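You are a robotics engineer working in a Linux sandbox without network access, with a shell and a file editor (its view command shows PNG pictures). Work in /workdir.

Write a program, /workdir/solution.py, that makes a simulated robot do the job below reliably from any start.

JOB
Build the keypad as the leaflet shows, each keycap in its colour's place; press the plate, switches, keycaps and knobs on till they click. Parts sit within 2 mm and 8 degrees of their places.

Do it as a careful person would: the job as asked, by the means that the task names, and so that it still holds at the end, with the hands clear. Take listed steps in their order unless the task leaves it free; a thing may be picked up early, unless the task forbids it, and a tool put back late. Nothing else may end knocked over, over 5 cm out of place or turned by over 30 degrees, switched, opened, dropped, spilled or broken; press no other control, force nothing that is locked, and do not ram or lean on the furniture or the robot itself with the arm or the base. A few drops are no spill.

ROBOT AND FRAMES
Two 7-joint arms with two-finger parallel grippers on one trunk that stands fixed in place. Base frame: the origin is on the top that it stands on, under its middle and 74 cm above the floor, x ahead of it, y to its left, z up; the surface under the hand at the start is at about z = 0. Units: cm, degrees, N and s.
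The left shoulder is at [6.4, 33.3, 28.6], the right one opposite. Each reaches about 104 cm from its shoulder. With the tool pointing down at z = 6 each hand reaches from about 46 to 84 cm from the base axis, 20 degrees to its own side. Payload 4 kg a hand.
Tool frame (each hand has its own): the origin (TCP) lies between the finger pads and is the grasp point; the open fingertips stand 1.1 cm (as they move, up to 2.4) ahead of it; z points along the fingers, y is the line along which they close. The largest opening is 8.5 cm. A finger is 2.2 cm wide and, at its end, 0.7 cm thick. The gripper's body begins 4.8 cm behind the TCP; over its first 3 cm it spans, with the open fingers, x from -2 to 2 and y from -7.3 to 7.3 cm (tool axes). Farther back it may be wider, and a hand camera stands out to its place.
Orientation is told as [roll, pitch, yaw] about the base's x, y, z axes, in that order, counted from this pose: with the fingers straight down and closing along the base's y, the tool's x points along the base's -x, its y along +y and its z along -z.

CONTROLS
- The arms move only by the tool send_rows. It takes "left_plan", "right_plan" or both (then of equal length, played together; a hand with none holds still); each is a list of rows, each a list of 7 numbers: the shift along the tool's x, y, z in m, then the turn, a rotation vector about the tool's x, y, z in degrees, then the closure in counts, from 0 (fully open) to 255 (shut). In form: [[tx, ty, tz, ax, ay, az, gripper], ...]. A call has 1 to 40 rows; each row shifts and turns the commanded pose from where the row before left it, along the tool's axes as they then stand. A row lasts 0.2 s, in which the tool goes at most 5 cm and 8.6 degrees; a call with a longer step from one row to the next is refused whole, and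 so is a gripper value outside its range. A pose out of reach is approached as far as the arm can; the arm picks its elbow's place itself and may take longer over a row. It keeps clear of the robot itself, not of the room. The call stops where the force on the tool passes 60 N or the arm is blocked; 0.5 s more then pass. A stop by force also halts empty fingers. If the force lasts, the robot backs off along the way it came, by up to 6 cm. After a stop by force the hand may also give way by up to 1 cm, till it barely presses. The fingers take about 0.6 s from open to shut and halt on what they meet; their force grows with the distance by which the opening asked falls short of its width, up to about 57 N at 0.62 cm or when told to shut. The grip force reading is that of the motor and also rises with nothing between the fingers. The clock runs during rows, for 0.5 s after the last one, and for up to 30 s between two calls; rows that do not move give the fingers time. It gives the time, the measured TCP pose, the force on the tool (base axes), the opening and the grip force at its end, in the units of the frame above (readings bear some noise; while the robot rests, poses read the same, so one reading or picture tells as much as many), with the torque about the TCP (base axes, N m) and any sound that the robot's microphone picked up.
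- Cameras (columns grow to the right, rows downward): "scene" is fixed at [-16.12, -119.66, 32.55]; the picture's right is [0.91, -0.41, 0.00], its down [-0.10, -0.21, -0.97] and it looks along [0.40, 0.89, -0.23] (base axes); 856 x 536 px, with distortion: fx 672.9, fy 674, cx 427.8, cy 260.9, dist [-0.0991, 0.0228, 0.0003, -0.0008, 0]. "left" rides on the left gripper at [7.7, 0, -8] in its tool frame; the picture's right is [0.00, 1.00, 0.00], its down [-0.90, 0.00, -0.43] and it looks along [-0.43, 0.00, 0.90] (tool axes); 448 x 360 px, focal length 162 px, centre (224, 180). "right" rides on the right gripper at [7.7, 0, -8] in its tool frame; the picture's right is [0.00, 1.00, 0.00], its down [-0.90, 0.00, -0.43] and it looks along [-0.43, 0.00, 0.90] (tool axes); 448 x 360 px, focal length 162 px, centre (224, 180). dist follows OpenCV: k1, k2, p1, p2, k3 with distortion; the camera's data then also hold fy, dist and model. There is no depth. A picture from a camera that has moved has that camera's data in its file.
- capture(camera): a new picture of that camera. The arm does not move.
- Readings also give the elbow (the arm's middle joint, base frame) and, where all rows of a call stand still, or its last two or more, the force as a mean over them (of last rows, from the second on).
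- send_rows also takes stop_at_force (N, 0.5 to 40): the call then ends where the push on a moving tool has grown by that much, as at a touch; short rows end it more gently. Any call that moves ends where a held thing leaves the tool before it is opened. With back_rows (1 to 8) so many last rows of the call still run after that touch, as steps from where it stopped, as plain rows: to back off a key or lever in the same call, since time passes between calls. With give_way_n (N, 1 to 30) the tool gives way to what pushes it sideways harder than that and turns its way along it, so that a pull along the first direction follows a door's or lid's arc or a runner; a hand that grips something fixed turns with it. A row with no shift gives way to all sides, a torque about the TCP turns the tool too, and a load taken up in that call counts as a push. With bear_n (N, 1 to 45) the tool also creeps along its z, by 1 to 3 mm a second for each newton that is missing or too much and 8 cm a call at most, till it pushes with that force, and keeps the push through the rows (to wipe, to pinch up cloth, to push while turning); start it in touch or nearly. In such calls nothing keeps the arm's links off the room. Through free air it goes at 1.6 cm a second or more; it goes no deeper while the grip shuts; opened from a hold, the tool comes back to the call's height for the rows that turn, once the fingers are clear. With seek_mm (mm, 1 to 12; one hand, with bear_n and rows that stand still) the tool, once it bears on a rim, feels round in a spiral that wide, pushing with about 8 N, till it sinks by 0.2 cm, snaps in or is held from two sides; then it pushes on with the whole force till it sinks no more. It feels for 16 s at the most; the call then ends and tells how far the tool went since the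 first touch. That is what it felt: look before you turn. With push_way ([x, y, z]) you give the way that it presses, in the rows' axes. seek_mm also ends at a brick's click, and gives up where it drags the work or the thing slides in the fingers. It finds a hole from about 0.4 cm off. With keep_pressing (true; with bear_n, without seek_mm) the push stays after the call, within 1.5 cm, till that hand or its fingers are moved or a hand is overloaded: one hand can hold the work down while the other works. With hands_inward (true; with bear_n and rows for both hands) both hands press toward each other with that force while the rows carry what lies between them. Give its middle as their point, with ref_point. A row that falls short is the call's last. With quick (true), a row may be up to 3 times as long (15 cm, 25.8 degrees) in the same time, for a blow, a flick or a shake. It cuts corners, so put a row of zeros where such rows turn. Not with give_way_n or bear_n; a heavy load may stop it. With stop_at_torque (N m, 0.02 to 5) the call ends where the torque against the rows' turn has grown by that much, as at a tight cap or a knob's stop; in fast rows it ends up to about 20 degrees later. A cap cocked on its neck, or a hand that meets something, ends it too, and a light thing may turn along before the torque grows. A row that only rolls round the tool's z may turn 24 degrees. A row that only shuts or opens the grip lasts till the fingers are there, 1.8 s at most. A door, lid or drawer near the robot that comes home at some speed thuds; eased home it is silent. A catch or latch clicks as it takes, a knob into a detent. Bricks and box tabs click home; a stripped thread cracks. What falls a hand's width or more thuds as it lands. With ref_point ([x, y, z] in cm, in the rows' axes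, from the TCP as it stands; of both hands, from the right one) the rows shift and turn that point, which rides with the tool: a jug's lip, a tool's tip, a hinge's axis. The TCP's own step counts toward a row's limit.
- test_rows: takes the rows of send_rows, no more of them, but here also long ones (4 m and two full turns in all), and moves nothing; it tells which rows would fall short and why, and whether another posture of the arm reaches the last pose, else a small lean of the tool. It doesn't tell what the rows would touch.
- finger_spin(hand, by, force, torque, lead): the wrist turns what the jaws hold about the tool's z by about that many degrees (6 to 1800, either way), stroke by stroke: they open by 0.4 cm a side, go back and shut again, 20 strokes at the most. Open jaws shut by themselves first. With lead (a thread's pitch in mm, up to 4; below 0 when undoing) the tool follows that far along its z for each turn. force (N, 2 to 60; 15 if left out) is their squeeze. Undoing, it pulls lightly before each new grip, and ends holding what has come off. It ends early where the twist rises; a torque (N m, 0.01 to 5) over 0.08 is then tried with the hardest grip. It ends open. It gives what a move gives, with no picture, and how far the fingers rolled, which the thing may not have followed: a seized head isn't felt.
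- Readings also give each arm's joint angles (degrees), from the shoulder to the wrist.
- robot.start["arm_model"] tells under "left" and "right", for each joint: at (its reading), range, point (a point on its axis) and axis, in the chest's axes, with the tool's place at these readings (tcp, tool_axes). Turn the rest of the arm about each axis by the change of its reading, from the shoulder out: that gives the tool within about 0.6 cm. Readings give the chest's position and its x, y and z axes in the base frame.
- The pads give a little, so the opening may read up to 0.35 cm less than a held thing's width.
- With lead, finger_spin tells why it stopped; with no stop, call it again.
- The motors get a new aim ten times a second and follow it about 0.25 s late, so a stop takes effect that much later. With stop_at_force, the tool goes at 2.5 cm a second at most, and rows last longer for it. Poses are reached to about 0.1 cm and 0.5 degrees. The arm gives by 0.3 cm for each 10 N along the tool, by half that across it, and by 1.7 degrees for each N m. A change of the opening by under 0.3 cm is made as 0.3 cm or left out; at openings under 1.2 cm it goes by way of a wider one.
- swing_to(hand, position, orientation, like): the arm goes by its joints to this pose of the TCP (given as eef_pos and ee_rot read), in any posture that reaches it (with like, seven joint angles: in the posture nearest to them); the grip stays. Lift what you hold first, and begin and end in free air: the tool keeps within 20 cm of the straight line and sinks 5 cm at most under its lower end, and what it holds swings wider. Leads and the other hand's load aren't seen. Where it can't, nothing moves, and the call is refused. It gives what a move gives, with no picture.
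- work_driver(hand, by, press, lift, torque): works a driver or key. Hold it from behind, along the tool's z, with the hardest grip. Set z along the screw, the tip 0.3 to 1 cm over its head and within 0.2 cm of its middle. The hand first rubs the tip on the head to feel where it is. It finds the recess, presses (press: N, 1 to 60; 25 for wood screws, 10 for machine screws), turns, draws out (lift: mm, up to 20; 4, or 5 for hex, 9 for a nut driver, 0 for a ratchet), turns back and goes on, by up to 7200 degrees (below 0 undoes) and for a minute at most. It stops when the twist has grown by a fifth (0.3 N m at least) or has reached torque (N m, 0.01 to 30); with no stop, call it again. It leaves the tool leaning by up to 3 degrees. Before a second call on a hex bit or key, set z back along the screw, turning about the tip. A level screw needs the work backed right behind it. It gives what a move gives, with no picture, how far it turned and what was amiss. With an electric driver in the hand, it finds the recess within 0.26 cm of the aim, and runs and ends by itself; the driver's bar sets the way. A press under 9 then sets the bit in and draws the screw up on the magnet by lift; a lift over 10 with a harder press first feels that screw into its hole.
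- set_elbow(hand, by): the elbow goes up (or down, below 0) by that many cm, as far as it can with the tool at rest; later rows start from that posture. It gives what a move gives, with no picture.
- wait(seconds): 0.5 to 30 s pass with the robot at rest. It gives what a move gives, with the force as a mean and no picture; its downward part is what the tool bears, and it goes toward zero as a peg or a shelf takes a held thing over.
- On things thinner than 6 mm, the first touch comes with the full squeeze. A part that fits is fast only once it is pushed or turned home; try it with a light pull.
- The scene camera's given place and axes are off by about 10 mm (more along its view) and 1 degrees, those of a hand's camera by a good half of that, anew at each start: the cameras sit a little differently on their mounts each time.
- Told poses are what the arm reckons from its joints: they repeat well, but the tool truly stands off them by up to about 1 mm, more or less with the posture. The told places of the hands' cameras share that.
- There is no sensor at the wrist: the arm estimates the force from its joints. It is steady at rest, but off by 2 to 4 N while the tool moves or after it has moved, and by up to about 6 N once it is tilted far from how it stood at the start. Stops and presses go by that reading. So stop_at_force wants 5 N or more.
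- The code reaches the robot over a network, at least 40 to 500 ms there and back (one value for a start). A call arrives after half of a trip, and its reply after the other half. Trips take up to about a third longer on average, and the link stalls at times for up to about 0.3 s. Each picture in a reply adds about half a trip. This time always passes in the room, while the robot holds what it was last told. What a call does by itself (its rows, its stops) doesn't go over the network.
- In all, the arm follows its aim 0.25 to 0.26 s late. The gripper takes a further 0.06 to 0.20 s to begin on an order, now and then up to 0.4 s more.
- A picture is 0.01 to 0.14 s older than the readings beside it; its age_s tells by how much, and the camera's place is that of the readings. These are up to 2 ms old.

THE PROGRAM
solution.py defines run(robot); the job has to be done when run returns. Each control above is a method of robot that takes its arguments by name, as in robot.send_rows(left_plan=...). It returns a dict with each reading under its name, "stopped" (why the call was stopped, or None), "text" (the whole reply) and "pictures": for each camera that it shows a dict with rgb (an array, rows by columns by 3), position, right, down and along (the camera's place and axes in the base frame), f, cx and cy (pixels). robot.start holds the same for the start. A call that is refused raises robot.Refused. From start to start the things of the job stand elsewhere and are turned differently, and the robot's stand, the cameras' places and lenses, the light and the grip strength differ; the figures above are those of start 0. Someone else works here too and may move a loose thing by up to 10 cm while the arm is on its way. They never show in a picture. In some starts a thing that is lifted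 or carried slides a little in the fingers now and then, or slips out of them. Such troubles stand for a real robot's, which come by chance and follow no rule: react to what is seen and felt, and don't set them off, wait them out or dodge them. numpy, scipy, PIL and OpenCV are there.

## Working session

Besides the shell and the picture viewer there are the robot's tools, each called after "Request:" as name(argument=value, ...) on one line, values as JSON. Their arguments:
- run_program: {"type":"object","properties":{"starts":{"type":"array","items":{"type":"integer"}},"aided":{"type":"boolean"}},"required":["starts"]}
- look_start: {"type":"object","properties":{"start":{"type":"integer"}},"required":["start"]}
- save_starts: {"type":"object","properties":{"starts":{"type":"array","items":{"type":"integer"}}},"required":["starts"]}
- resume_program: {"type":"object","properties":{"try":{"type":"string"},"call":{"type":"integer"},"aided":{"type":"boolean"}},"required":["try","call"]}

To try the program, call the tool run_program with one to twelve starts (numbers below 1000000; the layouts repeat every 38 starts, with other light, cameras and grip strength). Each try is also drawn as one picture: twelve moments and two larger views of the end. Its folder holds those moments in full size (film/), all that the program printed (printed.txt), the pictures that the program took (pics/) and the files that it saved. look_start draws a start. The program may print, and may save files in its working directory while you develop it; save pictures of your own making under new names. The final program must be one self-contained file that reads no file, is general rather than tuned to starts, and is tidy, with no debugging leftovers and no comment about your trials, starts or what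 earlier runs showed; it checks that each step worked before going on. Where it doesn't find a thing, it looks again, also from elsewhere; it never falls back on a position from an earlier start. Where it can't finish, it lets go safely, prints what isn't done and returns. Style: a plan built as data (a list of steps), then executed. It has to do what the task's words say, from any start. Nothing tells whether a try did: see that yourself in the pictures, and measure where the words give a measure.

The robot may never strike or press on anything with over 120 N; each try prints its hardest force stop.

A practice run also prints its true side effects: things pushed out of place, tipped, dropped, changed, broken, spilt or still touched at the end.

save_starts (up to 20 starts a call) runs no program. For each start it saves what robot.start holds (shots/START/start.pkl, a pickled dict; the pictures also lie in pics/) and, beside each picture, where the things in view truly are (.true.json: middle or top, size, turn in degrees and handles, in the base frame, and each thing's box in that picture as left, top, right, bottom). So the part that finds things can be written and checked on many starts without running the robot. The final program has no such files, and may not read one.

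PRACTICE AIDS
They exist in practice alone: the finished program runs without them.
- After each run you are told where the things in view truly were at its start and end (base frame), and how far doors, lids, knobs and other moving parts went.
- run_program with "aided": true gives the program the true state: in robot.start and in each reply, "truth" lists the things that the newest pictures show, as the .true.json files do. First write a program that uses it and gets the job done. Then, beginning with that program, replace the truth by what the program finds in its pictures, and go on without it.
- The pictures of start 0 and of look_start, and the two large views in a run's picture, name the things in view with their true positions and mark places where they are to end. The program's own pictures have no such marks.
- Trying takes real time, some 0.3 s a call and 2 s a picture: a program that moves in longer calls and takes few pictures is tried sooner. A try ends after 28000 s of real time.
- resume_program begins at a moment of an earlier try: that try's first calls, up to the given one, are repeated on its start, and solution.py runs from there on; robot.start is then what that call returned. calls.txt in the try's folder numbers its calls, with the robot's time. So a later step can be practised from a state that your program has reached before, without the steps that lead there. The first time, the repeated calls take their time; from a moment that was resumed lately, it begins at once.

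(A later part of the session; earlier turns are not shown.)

```bash
cd /workdir && sed -n 1,300p src/70_job.py
```

```text
# ---------------------------------------------------------------- looking round

LOOKOUTS = ((25, -43), (25, -25), (25, -62), (30, -5), (20, -45))
# Each hand's views of its half of the kit, as (x, y, distance, the heading of its camera) in the kit's frame
SURVEYS = {
    "right": [(7.3, y, 20, 0) for y in (-32, -17, -2, 13)]
    + [(6.3, y, 15, yaw) for y, yaw in ((13, 90), (11, 180), (7, 270), (-11, 270), (-13, 180), (-9, 90))]
    + [(-5.7, y, 20, 90) for y in (-2, -17, -32)],
    "left": [(-5.7, y, 20, 180) for y in (41, 27, 13)]
    + [(6.3, y, 15, yaw) for y, yaw in ((10, 180), (10, 270), (13, 340), (14, 90), (13, 20))]
    + [(8.3, y, 20, 0) for y in (27, 41)]}
SLANTS = ((0, 0, 1), (-0.3, 0.35, 1), (0.2, -0.4, 1))       # from where it looks, each time that it looks again


def toward(way, yaw=None):
    """Rates views by how near they come from a direction, and with the camera toward a heading."""
    return lambda ways, stances: 1.5 * degrees_of(ways @ unit(way)) + (
        0 if yaw is None else 0.6 * degrees_of(stances[:, :, 0] @ turn(Z, yaw) @ X))


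def afresh(shots, place):
    """Rates views by how well they look down aslant on a place, from another side than shots."""
    used = [unit(shot.camera[:3, 3] - place) for shot in shots]
    return lambda ways, stances: 1.2 * np.maximum(np.abs(degrees_of(ways[:, 2]) - 37) - 8, 0) + sum(
        70 * np.exp(-(degrees_of(ways @ way) / 42) ** 2) for way in used)


def endwise(axis):
    """Rates views by how well they show either end of a thing."""
    return lambda ways, stances: 2 * np.maximum(degrees_of(np.abs(ways @ axis)), 42)


class Scout:
    """Moves the hands round the bench and finds the parts on it. One hand works while the other is parked."""

    def __init__(self, robot):
        self.hands = [Hand(robot, "right", pose((14, -68, 26), facing(0))),
                      Hand(robot, "left", pose((29, 17, 26), facing(90)))]      # the working one first
        self.bench = Bench([hand.chain.shoulder for hand in self.hands])

    def air(self, hand, without=None, parked=False):
        """The room in which a hand travels."""
        other = self.hands[hand is self.hands[0]]
        return Room(self.bench.ground() + self.bench.things(without) + self.bench.blankets() + other.body(parked))

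    def park(self, hand):
        if hand.miss(hand.park) > 3:
            hand.travel(self.air(hand), hand.park)

    def use(self, hand):
        if hand is not self.hands[0]:
            self.hands.reverse()
        self.park(self.hands[1])

    def look(self, target, distance, cost, hands=None, part=None):
        """A picture of target by the hand that gets the best view, or None."""
        for hiding in (self.bench.clutter, []):
            blinds = Room(self.bench.blinds(part).things + hiding)
            views = [(rating + 30 * self.hands.index(hand), hand, T) for hand in hands or self.hands
                     for rating, T in itertools.islice(hand.viewpoints(
                         target, distance, cost, self.air(hand, parked=True), blinds), 6)]
            if views:
                break
        for _, hand, T in sorted(views, key=lambda view: view[0]):
            try:
                self.use(hand)
                hand.travel(self.air(hand), T)
                hand.grip(Hand.WIDE)
                return Shot(hand)
            except Refusal:
                continue
            except Trouble as trouble:
                print("on the way to a view:", trouble)
                break
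        return None

    def survey(self, hand, slant):
        shots = [self.look(apply(self.bench.kit, (x, y, 1)), distance, toward(np.add(slant, 0.015 * x * X), yaw), [hand])
                 for x, y, distance, yaw in SURVEYS[hand.name]]
        return [shot for shot in shots if shot]

    def find_kit(self):
        """The rough poses of the long parts."""
        for x, y in LOOKOUTS:
            shot = self.look(np.array([x, y, 0.0]), 36, toward(Z))
            poses = {kind.name: shot and spot_long_part(kind.name, shot, kind.level) for kind in (CASE, CIRCUIT_BOARD, PLATE)}
            if all(T is not None for T in poses.values()):
                return poses
        raise Trouble("the kit isn't to be seen")

    def get_to_know(self):
        """Finds the kit, how the cameras sit, the leaflet and the parts. Gives the keycaps' colours in their order."""
        for hand in self.hands:
            x, y, z = hand.aim[:3, 3]
            hand.line(pose((min(x, 33), y, max(z, 26)), hand.aim[:3, :3]), 3.0)
        poses, doubt, shots = self.find_kit(), spread((1, 1, 0.04), (0.1, 0.1, 2)), []
        for slant in SLANTS:
            sure = True
            for hand in sorted(self.hands, key=lambda hand: hand.name, reverse=True):
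                self.bench.lay_out(poses)
                shots += self.survey(hand, slant)
                poses, sightings = calibrate(hand, [shot for shot in shots if shot.hand is hand], poses,
                                             dict.fromkeys(poses, doubt))
                doubt, sure = spread((0.07, 0.07, 0.04), 0.1), sure and len(sightings) >= 5
            self.bench.lay_out(poses)
            foot = self.bench.map_out(shots)
            colours = foot is not None and read_colours(shots, foot)
            if sure and colours:
                self.bench.take_stock(shots)
                return colours
        raise Trouble("the kit or the leaflet can't be made out")

    def search_round(self, place):
        """Takes stock of what lies round a place."""
        shots = []
        for x, y in ((1, 1), (-1, 1), (-1, -1), (1, -1), (0, 0)):
            shots.append(self.look(np.r_[place[:2] + 3 * np.array([x, y]), 1.5], 19, toward((0.25 * x, 0.25 * y, 1))))
        self.bench.take_stock([shot for shot in shots if shot])

    def search_all(self, slant):
        """Takes stock of the whole bench, with the nooks at the leaflet's ends."""
        shots = [shot for hand in list(self.hands) for shot in self.survey(hand, slant)]
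        for side, x in itertools.product((1, -1), (-0.4, 0)):
            nook = apply(self.bench.feet[0], (3, side * (LEAFLET_WIDTH / 2 + 1.5), 1))
            shots.append(self.look(nook, 16, toward((x, 0.15 * side, 1))))
        self.bench.take_stock([shot for shot in shots if shot])

    def sight_long(self, part, guess, doubt, shot):
        """What a picture tells of a long part that may be hidden in places, or None."""
        hiding = Room([solid for other in self.bench.built() + self.bench.loose
                       if other.kind and other.kind is not part.kind and other.place[2] > guess[2, 3] - 0.1
                       for solid in other.solids(0.05)])
        sighting = sight_rims(shot, part.kind.name, guess, doubt, lambda points: hiding.hides(shot.camera[:3, 3], points, 0))
        return sighting if sighting.match > 0.5 else None

    def sight_keypad(self, shot):
        """The keypad's pose, as the topmost of its long parts shows in a picture."""
        top = self.bench.topmost()
        for doubt in (spread((0.15, 0.15, 0.04), (0.1, 0.2, 0.5)), spread((0.5, 0.5, 0.04), (0.1, 0.2, 1.5))):
            guess = self.bench.keypad @ top.pose
            sighting = shot and self.sight_long(top, guess, doubt, shot)
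            self.bench.astray = not sighting
            if sighting:
                T = fuse([sighting], guess, doubt) @ inverse(top.pose)
                self.bench.keypad = pose(np.r_[T[:2, 3], CASE.level], turn(Z, heading(T[:3, 0])))
                return T
        raise Trouble("the keypad isn't where it should be")

    def find_keypad(self):
        """Looks for the keypad from high above, and then from near."""
        top, shot = self.bench.topmost(), self.look(self.bench.keypad[:3, 3], 34, toward(Z))
        T = shot and spot_long_part(top.kind.name, shot, CASE.level + top.place[2])
        if T is not None and np.linalg.norm((T - self.bench.keypad)[:2, 3]) > 0.7:
            self.bench.keypad = T @ inverse(top.pose)
        self.sight_keypad(self.look(apply(self.bench.keypad, 2.5 * Z), 18, toward(Z)))

    def inspect_long(self, part):
        """The pose of a long part, as two new pictures show it, or None."""
        guess, doubt = part.pose, spread((0.3, 0.3, 0.2), (1, 1, 1.5))
        for again in (False, True):
            if again:
                shot = self.look(part.place, 34, toward(Z), part=part)
                guess, doubt = shot and spot_long_part(part.kind.name, shot, 1.6), spread((1, 1, 0.6), (2, 4, 2))
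                if guess is None:
                    break
            shots = [self.look(apply(guess, (0, y, 0.5)), 16, toward(Z), part=part) for y in (4, -4)]
            sightings = [find_rims(shot, part.kind.name, guess, doubt) for shot in shots if shot]
            if sightings and sightings[-1].match > 0.5:
                last = sightings[-1].pose
                return fuse([s for s in sightings if s.match > 0.5 and apart(s.pose, last)[0] < 0.4], guess, doubt)
        return None

    def inspect_small(self, part):
        """The small part at a place, as new pictures from near show it, or None."""
        room, shots, found = self.bench.blinds(part), [], None
        for _ in range(3):
            shot = self.look(part.place, 12, afresh(shots, part.place), self.hands[:1] if shots else None, part)
            for earlier in shots if shot else ():
                colours = {part.colour, main_hue([earlier, shot], part.place)} - {None}
                options = [(SWITCH, None), (KNOB, None)] + [(KEYCAP, colour) for colour in sorted(colours)]
                found = found or recognise(options, part.place, [earlier, shot], room, 6, part.kind)
            shots += [shot] if shot else []
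            if found:
                break
        if found and found.kind is KNOB:
            if not socket_end(found.pose, shots):
                shots += filter(None, [self.look(found.place, 12, endwise(found.pose[:3, 2]), part=part)])
            if socket_end(found.pose, shots) < 0:
                found.pose = found.pose @ pose(R=turn(X, 180))
        return found

    def inspect(self, part):
        """Looks closely at a loose part and corrects what is known of it. Tells whether it is there."""
        if part.long:
            T = self.inspect_long(part)
            if T is None:
                raise Trouble(f"the {part.kind.name} isn't to be seen")
            part.pose = T
            return True
        found = self.inspect_small(part)
        if found:
            part.kind, part.colour, part.pose = found.kind, found.colour, self.bench.settled(found.kind, found.pose)
            return True
        self.bench.loose.remove(part)
        if part.kind:
            self.search_round(part.place)
        return False


# ---------------------------------------------------------------- the job

@dataclass
class Step:
    """One part, and its place along the keypad."""
    kind: object
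    along: float = 0.0
    colour: str = None

    @property
    def home(self):
        return pose((0, self.along, HOLDS[self.kind].home))

    def __str__(self):
        return " ".join(filter(None, (self.colour, self.kind.name, f"at {self.along:+.1f}" * bool(self.along))))


def leaflet_steps(colours):
    return ([Step(CIRCUIT_BOARD), Step(PLATE)] + [Step(SWITCH, y) for y in KEYS]
            + [Step(KEYCAP, y, colour) for y, colour in zip(KEYS, colours)] + [Step(KNOB, y) for y in SHAFTS])


class Builder(Scout):
    """Fits the parts."""

    ATTEMPTS = 12       # of moves for one part

    def __init__(self, robot):
        super().__init__(robot)
        self.steps = leaflet_steps([None] * len(KEYS))      # what is still to do
        self.held = None        # the part in the working hand, and the move that took it
        self.heard = 0          # the clicks before this step
        self.slants = []        # the searches of the whole bench that are left for this step
        self.ruled_out = []     # what was looked at for this step, and is something else

    @property
    def clicked(self):
        return sum(hand.clicks for hand in self.hands) > self.heard

    def above(self, hand, T):
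        return hover(T, hand.opening, Room(self.bench.blankets()), hand.load)

    def surplus(self, part):
        """Whether more such parts are known than are needed, so that one of them must be something else."""
        return sum(alike(part, other) for other in self.bench.loose) > sum(alike(part, step) for step in self.steps)

    def suitable(self, step):
        """Yields the parts for a step, each just looked at. Where it knows none, it searches for them."""
        home, seen = (self.bench.keypad @ step.home)[:3, 3], []
        while len(seen) < 30:
            parts = [part for part in self.bench.loose if part not in seen + self.ruled_out
                     and (alike(part, step) or not step.kind.long and self.surplus(part))]
            if parts:
                part = min(parts, key=lambda part: (
                    not alike(part, step), part.colour != step.colour, part.kind is None,
                    np.linalg.norm(part.place - home) > 2.5, len(part.failures) > 1, part.tilt > 40, -part.place[1]))
                seen.append(part)
                if self.inspect(part) and alike(part, step):
                    yield part
                else:
                    self.ruled_out.append(part)
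            elif self.slants and not any(alike(part, step) for part in self.bench.loose):
                self.search_all(self.slants.pop(0))
                self.ruled_out, seen = [], []
            else:
                break

    def sits(self, part, step, height=None):
        """Whether a part lies in its seat, so low that only a press is missing."""
        home = self.bench.keypad @ step.home
        if part.long:
            ends = apply(inverse(home) @ part.pose, [10 * Y, -10 * Y])
            return (np.abs(np.abs(ends[:, :2]) - 10 * Y[:2]).max() < 0.3
                    and ends[:, 2].max() < (height or 0.3 + 0.1 * (part.kind is PLATE)))
        off = difference(part.kind.symmetric(part.pose, home), home)
        return (np.linalg.norm(off[:2]) < 0.3 and off[2] < (height or HOLDS[part.kind].caught + 0.15)
                and np.degrees(np.linalg.norm(off[3:])) < 18)

    def measure(self, part, guess, doubt, shot, shifts=(0,), least=2.2):
        """The pose of a part near a guess, in one picture. It may also stand higher by one of the shifts."""
        if part.long:
            sightings = [self.sight_long(part, shifted(guess, shift * Z), doubt, shot) for shift in shifts]
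            if any(sightings):
                return fuse([max(filter(None, sightings), key=lambda s: s.match)], guess, doubt)
        else:
            room = self.bench.blinds(part)
            fits = [refine(part.kind, part.colour, [shot], guess, doubt, room, shifted(guess, shift * Z))
                    for shift in shifts]
            fit = max(fits, key=lambda fit: fit.score + 0.3 * (fit is fits[0]))
```

```bash
cd /workdir && sed -n 300,540p src/70_job.py; cat src/z_debug.py
```

```text
            fit = max(fits, key=lambda fit: fit.score + 0.3 * (fit is fits[0]))
            if fit.score > least:
                return fit.pose
        raise Trouble(f"the {part.kind.name} isn't where it should be")

    def take(self, part, move):
        hand, name = move.hand, part.kind.name
        self.use(hand)
        part.pose, part.presses = move.start, 0
        T = part.pose @ move.grip
        part.failures.append(T)
        hand.grip(move.opening)
        hand.travel(self.air(hand), self.above(hand, T), T)
        doubt = spread((0.12, 0.12, 0.03), (0.3, 0.3, 0.5) if part.long else (1, 1, 2.5))
        seen = self.measure(part, part.pose, doubt, Shot(hand))
        if apart(seen, part.pose)[0] > 0.35:
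            raise Trouble(f"the {name} has moved")
        part.pose = seen
        T = part.pose @ move.grip
        hand.reach(self.above(hand, T), 0.1)
        if hand.feel(T, 8, 0.3):
            if hand.miss(T) > 0.25:
                raise Trouble(f"the fingers meet something by the {name}")
        elif hand.miss(T) > 0.1:
            hand.reach(T, 0.1)
        grip = inverse(part.pose) @ hand.pose
        if not hand.pinch(move.width, move.hold.width):
            raise Trouble(f"the fingers miss the {name}")
        grip[:3, 3] -= grip[:3, 1] * (grip[:3, 1] @ (grip[:3, 3] - move.grip[:3, 3]))      # they have centred it
        self.held, move.grip = (part, move), grip
        hand.load = apply(inverse(grip), part.kind.points)
        hand.line(self.above(hand, shifted(hand.aim, 0.3 * Z)), 1.0)

    def let_go(self, hand):
        """Opens the fingers and lifts them clear."""
        hand.grip(hand.opening + 0.85)
        self.held, hand.load = None, NOTHING
        hand.line(self.above(hand, hand.aim), 1.0)

    def lay_down(self, part, move, goal):
        hand, T = move.hand, goal @ move.grip
        hand.travel(self.air(hand, part), self.above(hand, T), T)
        hand.feel(T, 6, 0.3)
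        self.let_go(hand)

    def aim_at_seat(self, part, move, seat):
        """Holds a part beside the keypad and measures both in one picture. Gives the part's pose at home."""
        hand, T = move.hand, self.bench.keypad @ seat @ move.grip
        over, aside = self.above(hand, T), self.bench.keypad[:3, 0] * (6.0 if part.long else 4.5)
        try:
            hand.travel(self.air(hand, part), hand.chain.within(shifted(over, aside)), over, T)
        except Refusal:
            hand.travel(self.air(hand, part), hand.chain.within(shifted(over, -aside)), over, T)
        shot, axes, guess = Shot(hand), np.kron(np.eye(2), hand.pose[:3, :3]), hand.pose @ inverse(move.grip)
        play = (spread((0.2, 0.05, 0.1), (2, 3, 0.3)) if part.long else
                spread((0.05, 0.03, 0.05), (3 if part.kind is SWITCH else 1.5, 3, 1)))
        doubt = axes @ play @ axes.T + spread((0, 0, 0.13), 0)        # a part that slides, slides down
        part.pose = self.measure(part, guess, doubt, shot, (0, -0.3, 0.25), 1.2)
        if part.kind is KNOB:
            part.pose = KNOB.symmetric(part.pose, guess)
        move.grip = inverse(part.pose) @ hand.pose
        hand.load = apply(inverse(move.grip), part.kind.points)
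        return self.sight_keypad(shot) @ seat

    def insert(self, part, move):
        """Sets a held part into its seat."""
        hand, hold, seat = move.hand, move.hold, inverse(self.bench.keypad) @ move.goal

        def caught():
            return (hand.pose @ inverse(move.grip))[2, 3] - home[2, 3] <= hold.caught or self.clicked

        for _ in range(3 if part.long else 1):
            home = self.aim_at_seat(part, move, seat)
            T = home @ move.grip
            hand.line(self.above(hand, T))
            hand.reach(shifted(T, Z * (hold.caught + 0.65)), 0.06)
            hand.feel(shifted(T, -0.05 * Z), 6, 0.12)
            if not caught() and part.kind is not SWITCH:
                hand.bear(10, seek_mm=3)
                hand.ease()
            if caught():
                part.pose = shifted(home, Z * 0.2 * (part.kind in (SWITCH, PLATE)))
                return
            hand.line(self.above(hand, hand.aim), 1.0)
        raise Trouble(f"the {part.kind.name} doesn't go in")

    def press(self, hand, sideways):
        """Presses down, harder each time, until a part clicks or the arm's give turns too much of it sideways."""
        before = hand.force
        for force in (10, 16, 23, 31, 38, 45):
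            if self.clicked or np.linalg.norm((hand.force - before)[:2]) > sideways or hand.bear(force):
                break
        hand.ease()

    def press_with_fingertips(self, part, step):
        """The nearer arm is the stiffer one and does the hard pressing; a switch is light enough for either."""
        planner = Planner(self.bench, self.hands, part, self.bench.keypad @ step.home)
        top = apply(part.pose, Z * part.kind.points[:, 2].max())
        by_distance = sorted(self.hands, key=lambda hand: np.linalg.norm(top - hand.chain.shoulder))
        for hand in list(self.hands) if part.kind is SWITCH else by_distance:
            T = None if self.clicked else planner.fingertip_pose(hand, top)
            if T is not None:
                self.use(hand)
                hand.grip(0)
                hand.travel(self.air(hand), self.above(hand, T), T)
                hand.reach(shifted(T, 0.7 * Z), 0.08)
                hand.feel(shifted(T, -0.4 * Z), 6, 0.15)
                self.press(hand, 20 if hand is by_distance[0] else 7)
                hand.line(self.above(hand, hand.aim), 1.0)

    def mount(self, part, move, step):
        """Takes a part to the keypad and lets it go there. A keycap or knob is pressed on while it is held."""
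        hand = move.hand
        self.insert(part, move)
        if part.kind in (KEYCAP, KNOB) and not self.clicked:
            hand.grip(move.width - 0.6)
            self.press(hand, 6)
        self.let_go(hand)
        hand.grip(max(hand.opening, 4.0))
        shot = Shot(hand)
        if part.long:
            part.pose = self.measure(part, part.pose, spread((0.1, 0.1, 0.25), (2, 2, 0.5)), shot)
        else:
            self.sight_keypad(shot)
            part.pose = self.measure(part, part.pose, spread(0.1, 5), shot)
        if not self.sits(part, step):
            raise Trouble(f"the {part.kind.name} doesn't sit right")

    def dislodge(self, planner):
        """Pushes a small part that no grasp gets at out into the open. Tells whether there was a way to."""
        part, shove = planner.part, None if planner.part.long else planner.shove()
        part.failures.clear()
        if shove:
            hand, T, shift = shove
            self.use(hand)
            hand.grip(0)
            hand.travel(self.air(hand), self.above(hand, T), T)
            if not hand.feel(T, 6, 0.3) or hand.miss(T) < 0.25:
                hand.feel(shifted(T, shift), 7, 0.3)
                part.pose = shifted(part.pose, (hand.pose - T)[:3, 3] * (0.95, 0.95, 0))
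            hand.line(self.above(hand, hand.aim), 1.0)
        return bool(shove)

    def put_back(self, part, move):
        """Lays a held part where it lay; failing that, it sets it down where the hand is."""
        hand = move.hand
        try:
            hand.line(self.above(hand, shifted(hand.aim, 0.3 * Z)), 1.0)
            self.lay_down(part, move, move.start)
            part.pose = move.start
        except Trouble:
            if self.held and hand.holds:
                hand.feel(shifted(hand.aim, -Z * apply(hand.aim, hand.load)[:, 2].min()), 6, 0.3)

    def recover(self):
        """Gets the working hand clear and empty."""
        hand = self.hands[0]
        hand.ease()
        if self.held:
            hand.send([hand.aim])
            if hand.holds:
                self.put_back(*self.held)
        if self.held:
            part, move = self.held
            part.pose = pose(np.r_[(hand.pose @ inverse(move.grip))[:2, 3], move.start[2, 3]], move.start[:3, :3])
        tips = apply(hand.pose, finger_points(round(hand.opening, 1)))
        if self.held or Room(self.bench.blankets()).gap(tips) < 0.3:
            self.let_go(hand)

    def advance(self, step):
        """Makes one move toward a step. Gives the part once it is fitted."""
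        blocked = []
        if self.bench.astray:
            self.find_keypad()
        for part in self.suitable(step):
            if part.presses > 1 and self.sits(part, step, 0.12):
                return part
            if part.presses > 1 or not self.sits(part, step):
                planner = Planner(self.bench, self.hands, part, self.bench.keypad @ step.home)
                move = planner.first_move(part.pose)
                if move is None:
                    blocked.append(planner)
                    continue
                self.take(part, move)
                if move.rest is not None:
                    self.lay_down(part, move, move.goal)
                    part.pose = move.rest
                    part.failures.clear()
                    return None
                self.mount(part, move, step)
            if part.kind is not CIRCUIT_BOARD and not self.clicked:
                self.press_with_fingertips(part, step)
                if not self.clicked:
                    part.presses += 1
                    raise Trouble(f"the {part.kind.name} doesn't click")
            return part
        if any(self.dislodge(planner) for planner in blocked):
            return None
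        raise Trouble(f"no hand gets at the {step.kind.name}" if blocked else f"the {step.kind.name} isn't to be found")

    def fit(self, step):
        """Does a step, or raises Trouble."""
        self.heard, self.slants, self.ruled_out = sum(hand.clicks for hand in self.hands), list(SLANTS), []
        for _ in range(self.ATTEMPTS):
            try:
                part = self.advance(step)
            except Trouble as trouble:
                print(f"{step}: {trouble}")
                with contextlib.suppress(Trouble):
                    self.recover()
                continue
            if part:
                self.bench.loose.remove(part)
                self.bench.fitted.append(Part(part.kind, part.colour, step.home))
                return
        raise Trouble(f"the {step} can't be fitted")

    def build(self):
        self.steps = leaflet_steps(self.get_to_know())
        while self.steps:
            self.fit(self.steps[0])
            del self.steps[0]

    def withdraw(self):
        """Lets go and takes both hands clear of the work."""
        with contextlib.suppress(Trouble):
            self.recover()
        for hand in self.hands:
            with contextlib.suppress(Trouble):
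                self.park(hand)


def run(robot):
    builder = Builder(robot)
    try:
        builder.build()
    except Trouble as trouble:
        print(trouble)
    builder.withdraw()
    print("not done: " + ", ".join(map(str, builder.steps)) if builder.steps else "the keypad is built")


# ================= development log only
import pickle, time, traceback
np.set_printoptions(precision=2, suppress=True, linewidth=220)
class D:
    f = None; calls = 0; t = 0; truth = []; depth = 0; shots = []; tag = ''; last = None; reply = None
NAMES = {'switch': 'key switch', 'keycap': 'square keycap', 'knob': 'encoder knob', 'plate': 'switch plate', 'circuit board': 'keypad circuit board', 'case': 'keypad case'}
def log(*a):
    print('%4d %6.1f' % (D.calls, D.t), ' ' * D.depth, *a, file=D.f, flush=True)
def tf(T):
    return '%s y%.0f l%.0f s%.0f' % (T[:3, 3], heading(T[:3, 0]), np.degrees(np.arcsin(np.clip(T[2, 0], -1, 1))), np.degrees(np.arcsin(np.clip(T[2, 1], -1, 1))))
def pf(kind, T):
    s = '%s t%.0f y%.0f' % (T[:3, 3], angle(T[:3, 2], Z), heading(T[:3, 0]))
    if kind is None: return s
    c = apply(T, Z * (kind.points[:, 2].max() + kind.points[:, 2].min()) / 2)
    C = [t for t in D.truth if t['name'] == NAMES[kind.name]]
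    if C:
        t = min(C, key=lambda t: np.linalg.norm(c - t['centre']))
        s += ' TRUE err %s t%s y%s' % (c - t['centre'], t.get('tilt'), t.get('yaw'))
    return s
class Spy:
    def __init__(s, r): s.r = r; s.start = r.start; s.Refused = r.Refused
    def __getattr__(s, n):
        def call(**k):
            try: r = getattr(s.r, n)(**k)
            except s.Refused as e: log('! REFUSED', n, str(e)[:200]); raise
            D.calls += 1; D.t = r.get('t', D.t); D.reply = r
            if n == 'capture':
                D.truth = r.get('truth') or []; D.last = {k: v for k, v in r['pictures'][k['camera']].items() if k != 'rgb'}
            h = [l for l in r['text'].splitlines() if l.startswith('heard') or 'first touch' in l or 'short' in l]
            if h or r.get('stopped'): log('!', n, (r.get('stopped') or '')[:110], *[l[:160] for l in h if not l.startswith('stopped')])
            return r
        return call
def wrap(cls, name, before=None, after=None):
    old = getattr(cls, name)
    def new(self, *a, **k):
        if before: log(name, before(self, *a, **k))
        D.depth += 1; c = time.process_time()
        try: r = old(self, *a, **k)
        except Trouble as e:
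            if not getattr(e, 'logged', 0): log('TROUBLE in', name, e, D.fit if name == 'measure' else ''); e.logged = 1
            raise
        finally: D.depth -= 1
        if after:
            s = after(self, r, *a, **k)
            if s is not None: log(name, '=', s, '(%.0fs)' % (time.process_time() - c) if time.process_time() - c > 4 else '')
        return r
    setattr(cls, name, new)
def shot_after(s, r, hand):
    D.shots.append(dict(call=D.calls, cam=hand.name, pic=D.last, truth=D.truth, pose=hand.pose, opening=hand.opening, mount=hand.mount, calibrated=hand.calibrated, tag=D.tag)); s.call = D.calls
wrap(Shot, '__init__', None, shot_after)
def mv(m):
    if m is None: return 'none'
    return '%s%s open %.1f %s -> %s %s' % (m.hand.name, '*' * (m.hold is ANYHOW), m.opening, tf(m.start @ m.grip), tf(m.goal @ m.grip), 'SEAT' if m.rest is None else 'release %.0f rest %.0f' % (angle(m.goal[:3, 2], Z), angle(m.rest[:3, 2], Z)))
def setag(t): D.tag = t; return t
wrap(Builder, 'fit', lambda s, st: '=========== ' + str(st), lambda s, r, st: r)
wrap(Scout, 'get_to_know', None, lambda s, r: '%s keypad %s mounts %s' % (r, tf(s.bench.keypad), [h.mount[:3, 3] for h in s.hands]))
wrap(Bench, 'take_stock', None, lambda s, r, sh: ' '.join('%s%s%s' % (p.colour or (p.kind.name[:2] if p.kind else ''), '' if p.kind else '?', np.r_[p.place[:2].round(), round(p.tilt)].astype(int)) for p in s.loose))
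wrap(Bench, 'map_out', None, lambda s, r, sh: None if r is None else r[:3, 3])
wrap(Scout, 'look', None, lambda s, r, *a, **k: 'NO VIEW of %s' % a[0] if r is None else None)
wrap(Scout, 'inspect', lambda s, p: setag('inspect %s %s' % (p.kind and p.kind.name, p.place)), lambda s, r, p: '%s %s %s' % (r, s.hands[0].name, pf(p.kind, p.pose)))
wrap(Scout, 'search_round', lambda s, p: setag('search %s' % p)); wrap(Scout, 'search_all', lambda s, p: setag('search all'))
wrap(Builder, 'take', lambda s, p, m: setag('take') and mv(m), lambda s, r, p, m: 'opening %.2f' % m.hand.opening)
def boxes(room): return [(b.pose, b.half, b.radius) for b in room.things]
def rec(s, p, g, d, sh, *a):
    D.shots[-1].setdefault('measures', []).append(dict(kind=p.kind.name, colour=p.colour, guess=g, doubt=d, blinds=boxes(s.bench.blinds(p)), keypad=s.bench.keypad, fitted=[(f.kind.name, f.pose) for f in s.bench.fitted])); D.best = -9
_measure = Builder.measure
def measure(s, *a):
    rec(s, *a); return _measure(s, *a)
Builder.measure = measure
wrap(Builder, 'measure', None, lambda s, r, p, g, *a: '%s | moved %s | %s' % (pf(p.kind, r), (difference(r, g) * (1, 1, 1, 57, 57, 57)).round(2), D.fit))
wrap(Scout, 'find_keypad', lambda s: ''); wrap(Scout, 'sight_keypad', None, lambda s, r, sh: '%s y%.2f %s' % (r[:3, 3], heading(r[:3, 0]), D.fit))
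wrap(Builder, 'aim_at_seat', lambda s, *a: setag('beside')); wrap(Builder, 'lay_down', lambda s, p, m, g: g[:3, 3]); wrap(Builder, 'insert'); wrap(Builder, 'mount')
wrap(Builder, 'dislodge', lambda s, p: '', lambda s, r, p: '%s %s' % (r, p.part.place)); wrap(Builder, 'recover', lambda s: ''); wrap(Builder, 'press_with_fingertips', lambda s, *a: ''); wrap(Builder, 'advance')
wrap(Builder, 'let_go', lambda s, h: setag('let go'))
def hs(h): return 'F %s w %.2f' % (h.force.round(1), h.opening)
wrap(Hand, 'feel', None, lambda h, r, T, *a: '%s off %s %s' % (r, difference(h.pose, T)[:3], hs(h)))
wrap(Hand, 'reach', None, lambda h, r, T, *a: 'off %s' % (difference(h.pose, T) * (1, 1, 1, 57, 57, 57)) if h.miss(T) > a[0] else None)
wrap(Hand, 'bear', None, lambda h, r, f, **k: '%s %s tip %s %s' % (f, k, apply(h.pose, Z * tip_reach(h.opening)), hs(h)))
wrap(Hand, 'detour', None, lambda h, r, *a: r and len(r))
wrap(Hand, 'swing', None, lambda h, r, q: 'POSTURE OFF %s' % np.degrees(h.q - q).round() if np.abs(h.q - q).max() > .2 else None)
wrap(Hand, 'travel', None, lambda h, r, room, T, *a: 'OFF %s' % difference(h.pose, T)[:3] if h.miss(T) > 0.5 else None)
def route_after(h, r, room, T, *a):
    if r is None: return 'NONE to %s from %s %s' % (tf(T), tf(h.pose), np.degrees(h.q).round())
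    if len(h.load) and r[1]:
        qs = [h.chain.approach(r[0]) if h.miss(r[0]) > .3 else h.q] + list(r[1]); qs[0] = h.q if qs[0] is None else qs[0]
        return 'carry top %.0f max %.0f' % (r[0][2, 3], max(A[2, 3] for a, b in zip(qs, qs[1:]) for A in h.chain.sweep(a, b)[1]))
wrap(Hand, 'route', None, route_after)
_refine, _rims, _run, _print = refine, sight_rims, run, print
D.fit = ''; D.best = -9
def refine(*a, **k):
    r = _refine(*a, **k)
    if r.score > D.best: D.fit, D.best = 'gains %s' % r.gains.mean(0).round(1), r.score
    return r
def sight_rims(*a, **k):
    r = _rims(*a, **k); D.fit = 'match %.2f' % r.match; return r
def run(robot):
    D.f = open('log.txt', 'w'); t0 = time.time()
    try: _run(Spy(robot))
    except Exception: traceback.print_exc(file=D.f); print(traceback.format_exc()[-600:])
    finally:
        pickle.dump(D.shots, open('shots.pkl', 'wb')); D.f.flush()
        print('calls', D.calls, 'shots', len(D.shots), 'sim', round(D.t), 'cpu', round(time.process_time()), 'real', round(time.time() - t0))
```

```bash
cd /workdir && cat src/50_bench.py
```

```text
# ---------------------------------------------------------------- what lies on the bench

# The kit's frame lies on the bench under the middle of the case, with x toward the leaflet and y along the case.
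BOARD = ((-5.7, -32, 0), (13.3, 32, 1))
FIXTURES = ([((8, y - 0.5, 1), (11.2, y + 0.5, 2.2)) for y in (-18.9, -6.3, 6.3, 18.9)]
            + [((x - 0.5, 15.8, 1), (x + 0.5, 28.4, 1.45)) for x in (-2.8, 2.8)]
            + [((a * x, b * y, 1), (a * 3, b * 11.5, 1.7))
               for a in (1, -1) for b in (1, -1) for x, y in ((2.4, 9.2), (0.9, 10.9))])
LEAFLET_WIDTH, LEAFLET_SLOPE, LEAFLET_LEAN = 42.0, 32.0, 33.0
CLUTTER = 9.0           # nothing else near the kit is taller
CELL = 0.25


class Slab:
    """The shape of a long part, as boxes. level is the height of its underside as the kit is laid out."""

    long = True

    def __init__(self, name, level, blocks):
        self.name, self.level, self.blocks = name, level, blocks
        self.points = np.vstack([skin(low, high, 0.8) for low, high in blocks])

    def solids(self, T, slack=0.0):
        return [Box(T, np.subtract(low, slack), np.add(high, slack)) for low, high in self.blocks]


CASE = Slab("case", 1.0, [((-2.3, -10.8, 0), (2.3, 10.8, CASE_HEIGHT))] + [
    ((-0.2, y - 0.2, 0), (0.2, y + 0.2, 1.8)) for y in PINS])
CIRCUIT_BOARD = Slab("circuit board", 2.2, [((-2.3, -10.7, 0), (2.3, 10.7, BOARD_HEIGHT))] + [
    ((-half, y - half, 0), (half, y + half, top)) for y in SHAFTS for half, top in ((0.65, 0.85), (0.36, 2.6))])
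PLATE = Slab("plate", 2.2, [((-2.3, -10.8, 0), (2.3, 10.8, PLATE_HEIGHT))])


def level_grid(frame, low, high, height):
    """Points on a level plane, a CELL apart (x by y by 3)."""
    x, y = np.meshgrid(*(np.arange(a, b, CELL) for a, b in zip(low, high)), indexing="ij")
    return apply(frame, np.stack([x, y, np.full_like(x, height)], -1))


def disc(radius):
    ticks = np.arange(-int(radius / CELL), int(radius / CELL) + 1) * CELL
    return np.hypot(*np.meshgrid(ticks, ticks)) <= radius


def mean_in(image, shape):
    return cv2.filter2D(np.float32(image), -1, np.float32(shape) / shape.sum(), borderType=cv2.BORDER_CONSTANT)


def spot_long_part(name, shot, height):
    """A rough pose of a long part that a picture from above shows, or None."""
    points = level_grid(np.eye(4), shot.camera[:2, 3] - 36, shot.camera[:2, 3] + 36, height + 0.5)
    wood, white, black, *hues = np.moveaxis(shot.tints, 2, 0)
    looks = {"circuit board": hues[list(HUES).index("green")], "plate": white * ramp(shot.light, -0.35, -0.1),
             "case": (white + black) * ramp(shot.light, 0.0, -0.3)}[name]
    seen = shot.sees(points)
    image = np.float32(seen * sample(np.float32(looks), shot.project(points)))
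    offsets = np.stack(np.meshgrid(*[np.arange(-52, 53) * CELL] * 2, indexing="ij"), -1)
    best, found = 0.3, None
    for yaw in range(-90, 90, 3):
        across, along = np.moveaxis(np.abs(offsets @ turn(Z, yaw)[:2, :2]), 2, 0)
        beyond = np.maximum(across - 2.25, along - 10.75)
        inside, around = (beyond < 0) & ((beyond > -1) | (name == "circuit board")), (beyond > 0) & (beyond < 1)
        score = cv2.filter2D(image, -1, np.float32(inside / inside.sum() - around / around.sum()))
        if score.max() > best:
            place = points[np.unravel_index(score.argmax(), score.shape)]
            best, found = score.max(), pose(np.r_[place[:2], height], turn(Z, yaw))
    return found


def outline_mask(shot, solids, slack=2):
    """1 where a picture shows these solids."""
    mask = np.zeros(shot.free.shape, np.uint8)
    for solid in solids:
        ahead = apply(inverse(shot.camera), solid.corners)
        pairs = [(a, b) for a in ahead for b in ahead if a[2] >= 1 > b[2]]
        ahead = np.array([a for a in ahead if a[2] >= 1] + [a + (b - a) * (a[2] - 1) / (a[2] - b[2]) for a, b in pairs])
        if len(ahead):
            pixels = shot.project(apply(shot.camera, ahead))
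            cv2.fillConvexPoly(mask, cv2.convexHull(np.round(pixels).astype(np.int32)), 1)
    return cv2.dilate(mask, np.ones((2 * slack + 1,) * 2, np.uint8))


class Carving:
    """What the pictures show at each point over the bench: wood through it, or something of which tint."""

    LEVELS = np.array([0.4, 0.9, 1.4, 1.9, 2.4, 2.9, 3.5, 4.5, 6.0, 7.5])
    LOW, HIGH = np.array([-19.0, -47.0]), np.array([24.0, 47.0])

    def __init__(self, kit, shots, solids, board, leaflet):
        """solids are the kit's grey things, board is the green one."""
        self.kit = kit
        self.points = np.array([level_grid(kit, self.LOW, self.HIGH, level) for level in self.LEVELS])
        self.sums = np.zeros(self.points.shape[:3] + (len(TINTS),), np.float32)
        base = Room([Box(kit, *BOARD)])
        for shot in shots:
            image = shot.tints * (shot.free * (1 - outline_mask(shot, leaflet)))[..., None]
            grey, green = 1 - outline_mask(shot, solids), 1 - outline_mask(shot, board)
            for tint in ("white", "black", "yellow"):
                image[..., TINTS.index(tint)] *= grey * green
            image[..., TINTS.index("green")] *= green
            for level, points, sums in zip(self.LEVELS, self.points, self.sums):
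                depth = apply(inverse(shot.camera), points)[..., 2]
                weight = (depth > 3) * np.minimum(1, (22 / np.linalg.norm(points - shot.camera[:3, 3], axis=2)) ** 2)
                if level < BOARD[1][2]:
                    weight *= ~base.hides(shot.camera[:3, 3], points.reshape(-1, 3), 0).reshape(weight.shape)
                sums += sample(image, shot.project(points)) * np.float32(weight)[..., None]
        self.wood, self.stuff = self.sums[..., 0], self.sums[..., 1:].sum(3)
        self.full = (self.stuff + 0.1 > 2 * self.wood) & (self.wood < 1.0)
        beside = Room([Box(kit, BOARD[0], (*BOARD[1][:2], 9)), *leaflet]).distance(self.points[1]) > 0.3
        core = ndimage.binary_opening(self.full[1] & beside, disc(1.6))
        self.bulky = ndimage.binary_dilation(core, disc(0.75)) & self.full[:2].any(0) & beside

    def lumps(self):
        """The small things: the middle of each, and how much of it has each tint."""
        share = self.sums[:7, ..., 1:] / (self.stuff + 2 * self.wood + 0.25)[:7, ..., None]
        inside = np.array([mean_in(layer, disc(0.55)) for layer in share])
        around = np.array([mean_in(layer.sum(2), disc(2.0) & ~np.pad(disc(1.5), 2)) for layer in share])
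        firm = ndimage.uniform_filter1d(inside.sum(3) - 0.7 * around, 2, 0, mode="constant")
        firm[:, ndimage.binary_dilation(self.bulky, disc(0.5))] = 0
        found = []
        while firm.max() > 0.45:
            index = np.unravel_index(firm.argmax(), firm.shape)
            place = self.points[index] - 0.25 * Z
            found.append((place, dict(zip(TINTS[1:], inside[index] / inside[index].sum()))))
            firm[:, np.linalg.norm(self.points[0, ..., :2] - place[:2], axis=2) < 1.6] = 0
        return found

    def leaflet_foot(self):
        """The frame in the middle of the leaflet's lower edge, or None."""
        share = self.stuff[2] / (self.stuff[2] + 2 * self.wood[2] + 0.1)
        behind = apply(inverse(self.kit), self.points[2])[..., 0] >= BOARD[1][0]
        offsets = np.stack(np.meshgrid(np.arange(-14, 15) * CELL, np.arange(-92, 93) * CELL, indexing="ij"), -1)
        best, found = 0.4, None
        for yaw in range(-4, 5):
            x, y = np.moveaxis(offsets @ turn(Z, yaw)[:2, :2], 2, 0)
            y = np.abs(y) - LEAFLET_WIDTH / 2
            front = np.clip(x / CELL, -1, 1) * ramp(np.abs(x), 1.25, 1.0) * (y < 0)
            ends = -np.clip(y / CELL, -1, 1) * ramp(np.abs(y), 1.75, 1.5) * ramp(np.abs(x - 1.6), 1.6, 1.35)
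            score = behind * sum(cv2.filter2D(share, -1, np.float32(k / np.abs(k).sum())) for k in (front, ends))
            if score.max() > best:
                place = self.points[2][np.unravel_index(score.argmax(), score.shape)]
                best, found = score.max(), pose(place * (1, 1, 0), self.kit[:3, :3] @ turn(Z, yaw))
        return found

    def clutter(self):
        """Whatever else stands round the kit, or may stand where no picture shows the bench."""
        full = np.logical_and.accumulate(np.r_[[self.bulky], self.full[1:]], 0)
        tops = np.r_[0, self.LEVELS[1:], CLUTTER][full.sum(0)]
        return Heap(self.kit @ pose(np.r_[self.LOW, 0]), ndimage.grey_opening(tops, footprint=disc(0.5)))


class Heap:
    """An obstacle that is given by its height over each CELL."""

    def __init__(self, frame, tops):
        self.pose, self.tops = frame, tops
        free = tops[..., None] <= np.arange(0, CLUTTER + 2, 2 * CELL)
        steps = np.array([CELL, CELL, 2 * CELL])
        self.field = np.float32(ndimage.distance_transform_edt(free, steps) - CELL / 2
                                - ndimage.distance_transform_edt(~free, steps))
        self.steps, self.corners = steps, apply(frame, corners((0, 0, 0), np.r_[np.array(tops.shape) * CELL, CLUTTER]))

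    def distance(self, points):
        local = (points - self.pose[:3, 3]) @ self.pose[:3, :3]
        index = np.clip(np.round(local / self.steps).astype(int), 0, np.array(self.field.shape) - 1)
        return np.maximum(self.field[tuple(index.T)], local[:, 2] - CLUTTER)

    def entry(self, eye, rays):
        lengths = np.arange(2, 24, 1.0)
        inside = (self.distance((eye + lengths[:, None, None] * rays).reshape(-1, 3)) < -0.3).reshape(len(lengths), -1)
        return np.where(inside.any(0), lengths[inside.argmax(0)], np.inf)


def read_colours(shots, foot):
    """The keycaps' colours from left to right, as the leaflet's rows of six patches show them, or None."""
    sheet = foot @ pose(R=turn(Y, LEAFLET_LEAN - 90))
    points = level_grid(sheet, (0, -LEAFLET_WIDTH / 2), (LEAFLET_SLOPE, LEAFLET_WIDTH / 2), 0)
    votes = {}
    for shot in shots:
        image = sample(shot.tints, shot.project(points)) * shot.sees(points)[..., None]
        patches = []
        for hue in HUES:
            _, _, stats, middles = cv2.connectedComponentsWithStats(np.uint8(image[..., TINTS.index(hue)] > 0.5))
            patches.append(middles[1:][(stats[1:, 4] >= 5) & (stats[1:, 4] < 80)] * CELL)
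        for seed in patches[0] if all(len(middles) for middles in patches) else ():
            row = np.array([middles[np.linalg.norm(middles - seed, axis=1).argmin()] for middles in patches])
            order = np.argsort(-row[:, 0])
            steps = np.diff(row[order], axis=0)
            if np.abs(steps - steps.mean(0)).max() < 0.3 * abs(steps.mean(0)[0]):
                colours = tuple(np.array(list(HUES))[order].tolist())
                votes[colours] = votes.get(colours, 0) + 1
    best = max(votes, key=votes.get, default=None)
    return best if best and votes[best] >= max(2, 0.7 * sum(votes.values())) else None


@dataclass(eq=False)
class Part:
    """A part of the keypad, or with no kind a lump that wasn't recognised."""
    kind: object
    colour: str
    pose: np.ndarray
    failures: list = field(default_factory=list)        # the tool's poses in grasps that came to nothing
    presses: int = 0                                    # how often it was pressed in its seat without a click

    @property
    def place(self):
        return self.pose[:3, 3]

    @property
    def long(self):
        return bool(self.kind) and self.kind.long

    @property
    def tilt(self):
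        return angle(self.pose[:3, 2], Z)

    def solids(self, slack=0.0):
        if self.kind:
            return self.kind.solids(self.pose, slack)
        return [Box(self.pose, (-0.9, -0.9, -1), (0.9, 0.9, 0.6), 0.9)]


def alike(a, b):
    return (a.kind, a.colour) == (b.kind, b.colour)


def best_shots(shots, point, room, count):
    """The nearest pictures that show a point and what is round it, from different sides."""
    round_it = point + np.vstack([np.eye(3), -np.eye(3)[:2]]) * 0.8
    ways = {shot: shot.camera[:3, 3] - point for shot in shots
            if shot.sees(round_it).all() and not room.hides(shot.camera[:3, 3], round_it[2:3], 0.3).any()}
    chosen = []
    while ways and len(chosen) < count:
        shot = min(ways, key=lambda s: np.linalg.norm(ways[s]) * (1 + sum(
            np.exp(-(angle(ways[s], other.camera[:3, 3] - point) / 20) ** 2) for other in chosen)))
        chosen.append(shot)
        del ways[shot]
    return chosen


def main_hue(shots, place):
    """The hue of which the pictures show the most round a place, or None if they show little of any."""
    points = place + skin((-0.5, -0.5, 0), (0.5, 0.5, 0.3), 0.25)
    shares = np.mean([sample(shot.tints, shot.project(points)).mean(0)[-len(HUES):] for shot in shots], 0)
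    return list(HUES)[shares.argmax()] if shares.max() > 0.2 else None


def recognise(options, place, shots, room, tries, likely=None):
    """The part that the pictures show at a place, of the kinds and colours that it may have, or None."""
    fits = [(search(kind, colour, shots, place, room, tries)[0], kind, colour) for kind, colour in options if shots]
    parts = [(fit.score + 0.3 * (kind is likely), Part(kind, colour, fit.pose))
             for fit, kind, colour in fits if fit.convincing]
    return max(parts, key=lambda rated: rated[0])[1] if parts else None


def around(frame, low, high, top, far=150):
    """Four boxes round a rectangle."""
    return [Box(frame, (*a, 0), (*b, top)) for a, b in (
        ((-far, -far), (low[0], far)), ((high[0], -far), (far, far)),
        ((-far, -far), (far, low[1])), ((-far, high[1]), (far, far)))]


class Bench:
    """What is known of the things on the bench."""

    LYING = 3.0         # no small part that lies about is taller

    def __init__(self, shoulders):
        self.top = Box(np.eye(4), (-100, -150, -10), (100, 150, 0))
        self.shoulders = shoulders
        self.others = [Box(np.eye(4), (x, -150, 0), (100, 150, top)) for x, top in ((-100, 21), (45, 60))]
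        self.kit = self.keypad = None   # keypad is the pose of the case
        self.astray = False             # whether the keypad has been missed there
        self.board, self.fixtures, self.clutter = [], [], []
        self.feet = []                  # the frame at the leaflet's foot, or the outermost places that it may have
        self.loose = []                 # the parts that lie about
        self.fitted = []                # the parts of the keypad, with their poses in its frame

    def stand(self, more=0.0):
        """The robot's fixed parts, taken so much wider."""
        return [*(rod(shoulder * (1, 1, 0), shoulder + 3 * Z, Hand.LINK + more) for shoulder in self.shoulders),
                Box(np.eye(4), (-13, -6.5 - more, 0), (7.5 + more, 6.5 + more, 13 + more)),
                rod(12 * Z, 80 * Z - 16 * X, 2.5 + more)]

    def leaflet(self, slack=0.0):
        """The wedge on which the leaflet stands."""
        half = LEAFLET_WIDTH / 2 + slack
        return [box for foot in self.feet for box in (
            Box(foot @ pose(R=turn(Y, LEAFLET_LEAN)), (-slack, -half, 0), (10, half, LEAFLET_SLOPE + slack)),
            Box(foot, (10, -half, 0), (20, half, 15)))]

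    def lay_out(self, poses):
        """Takes the poses of the long parts. What stands round the kit stays unknown."""
        self.keypad = poses[CASE.name]
        self.kit = pose(self.keypad[:3, 3] * (1, 1, 0), turn(Z, heading(self.keypad[:3, 0])))
        self.fitted = [Part(CASE, None, np.eye(4))]
        self.loose = [Part(kind, None, poses[kind.name]) for kind in (CIRCUIT_BOARD, PLATE)]
        self.board, self.fixtures = [Box(self.kit, *BOARD)], [Box(self.kit, *box) for box in FIXTURES]
        self.feet = [self.kit @ pose((BOARD[1][0] - 0.2, y, 0)) for y in (-7.5, 7.5)]
        self.others = [Box(self.kit, (Carving.HIGH[0], -150, 0), (100, 150, 60)), *around(self.kit, *BOARD, CLUTTER)]

    def carve(self, shots, hidden):
        parts = self.built() + [part for part in self.loose if part.long]
        grey = [solid for part in parts if part.kind in (CASE, PLATE) for solid in part.solids()]
        green = [solid for part in parts if part.kind is CIRCUIT_BOARD for solid in part.solids()]
        small = [solid for part in parts if not part.long for solid in part.solids()]
        return Carving(self.kit, shots, self.fixtures + grey, green, hidden + small)

    def map_out(self, shots):
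        """Finds the leaflet and what else stands round the kit. Gives the frame at the leaflet's foot, or None."""
        foot = self.carve(shots, []).leaflet_foot()
        if foot is not None:
            self.feet = [foot]
            self.clutter = [self.carve(shots, self.leaflet(0.3)).clutter()]
            self.others[1:] = self.clutter + around(self.kit, Carving.LOW, Carving.HIGH, CLUTTER)
        return foot

    def take_stock(self, shots):
        """Adds the small parts that the pictures show and that aren't known yet."""
        room, stand, leaflet = self.blinds(), Room(self.stand()), Room(self.leaflet())
        self.loose = [part for part in self.loose if part.kind or not best_shots(shots, part.place, room, 1)]
        for place, shares in self.carve(shots, leaflet.things).lumps():
            if stand.gap(place) < 1.0 or room.gap(place) < -0.2 or self.nearest(place) < 1.2:
                continue
            colour = max(HUES, key=shares.get)
            options = [(KEYCAP, colour)] if shares[colour] > 0.3 else []
            if shares[colour] < 0.6 or colour == "red":
                options += [(SWITCH, None), (KNOB, None)]
            part = recognise(options, place - 0.2 * Z, best_shots(shots, place, room, 4), room, 3)
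            if part and self.nearest(part.place) > 1.4 and room.gap(apply(part.pose, part.kind.points)) < 0.45:
                self.loose.append(part)
            elif self.nearest(place) > 2.2 and leaflet.gap(place) > 1.3:
                self.loose.append(Part(None, colour if shares[colour] > 0.3 else None, pose(place)))

    def nearest(self, place):
        """How far the nearest known small part lies from a place."""
        return min((np.linalg.norm((part.place - place)[:2]) for part in self.loose if not part.long),
                   default=np.inf)

    def topmost(self):
        """The last long part of the keypad."""
        return [part for part in self.fitted if part.long][-1]

    def built(self):
        return [Part(part.kind, part.colour, self.keypad @ part.pose) for part in self.fitted]

    def ground(self, sunk=0.0):
        return [Box(shifted(box.pose, -sunk * Z), -box.half, box.half) for box in [self.top] + self.board]

    def things(self, without=None, slack=0.0):
        """All that rises from the bench and the kit's board."""
        return (self.stand(Hand.BERTH + 1.5 * slack) + self.others + self.fixtures + self.leaflet(0.3)
                + [solid for part in self.built() for solid in part.solids()]
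                + [solid for part in self.loose if part is not without for solid in part.solids(slack)])

    def blinds(self, without=None):
        """What is known to hide a part."""
        parts = [part for part in self.built() + self.loose if part.kind and part is not without]
        return Room(self.ground() + self.stand() + self.fixtures + self.leaflet()
                    + [solid for part in parts for solid in part.solids()])

    def blankets(self):
        """Covers over all that may lie about and over the keypad, for the hands to travel above."""
        covers = [Box(np.eye(4), (-100, -150, 0), (100, 150, self.LYING))]
        if self.fitted:
            top = max(part.place[2] + part.kind.points[:, 2].max() for part in self.fitted)
            covers.append(Box(self.keypad, (-2.4, -10.9, 0), (2.4, 10.9, top)))
        return covers

    def settled(self, kind, T):
        """A pose found in pictures, set right on the bench or the kit's board where it lies on one of them."""
        if angle(T[:3, 2], Z) < 7 and min(abs(T[2, 3] + kind.low - level) for level in (0, BOARD[1][2])) < 0.3:
            T = pose(T[:3, 3], turn(Z, heading(T[:3, 0])))
        gaps = apply(T, kind.points)[:, 2].min() - np.array([0, BOARD[1][2]])
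        gap = gaps[np.abs(gaps).argmin()]
        return shifted(T, -gap * Z) if abs(gap) < 0.3 else T

    def spots(self, without):
        """The freest places on the kit's board, for laying a part down."""
        places = level_grid(self.kit, np.add(BOARD[0][:2], 2.5), np.subtract(BOARD[1][:2], 2.5), BOARD[1][2])
        places = places[::2, ::2].reshape(-1, 3)
        others = Room(self.things(without))
        free = np.minimum(others.distance(places + 0.4 * Z, 4.0), others.distance(places + 5 * Z, 8.0) / 2)
        spots = []
        while free.max() > 2.0 and len(spots) < 14:
            spots.append(places[free.argmax()])
            free[np.linalg.norm(places - spots[-1], axis=1) < 4] = 0
        return spots
```

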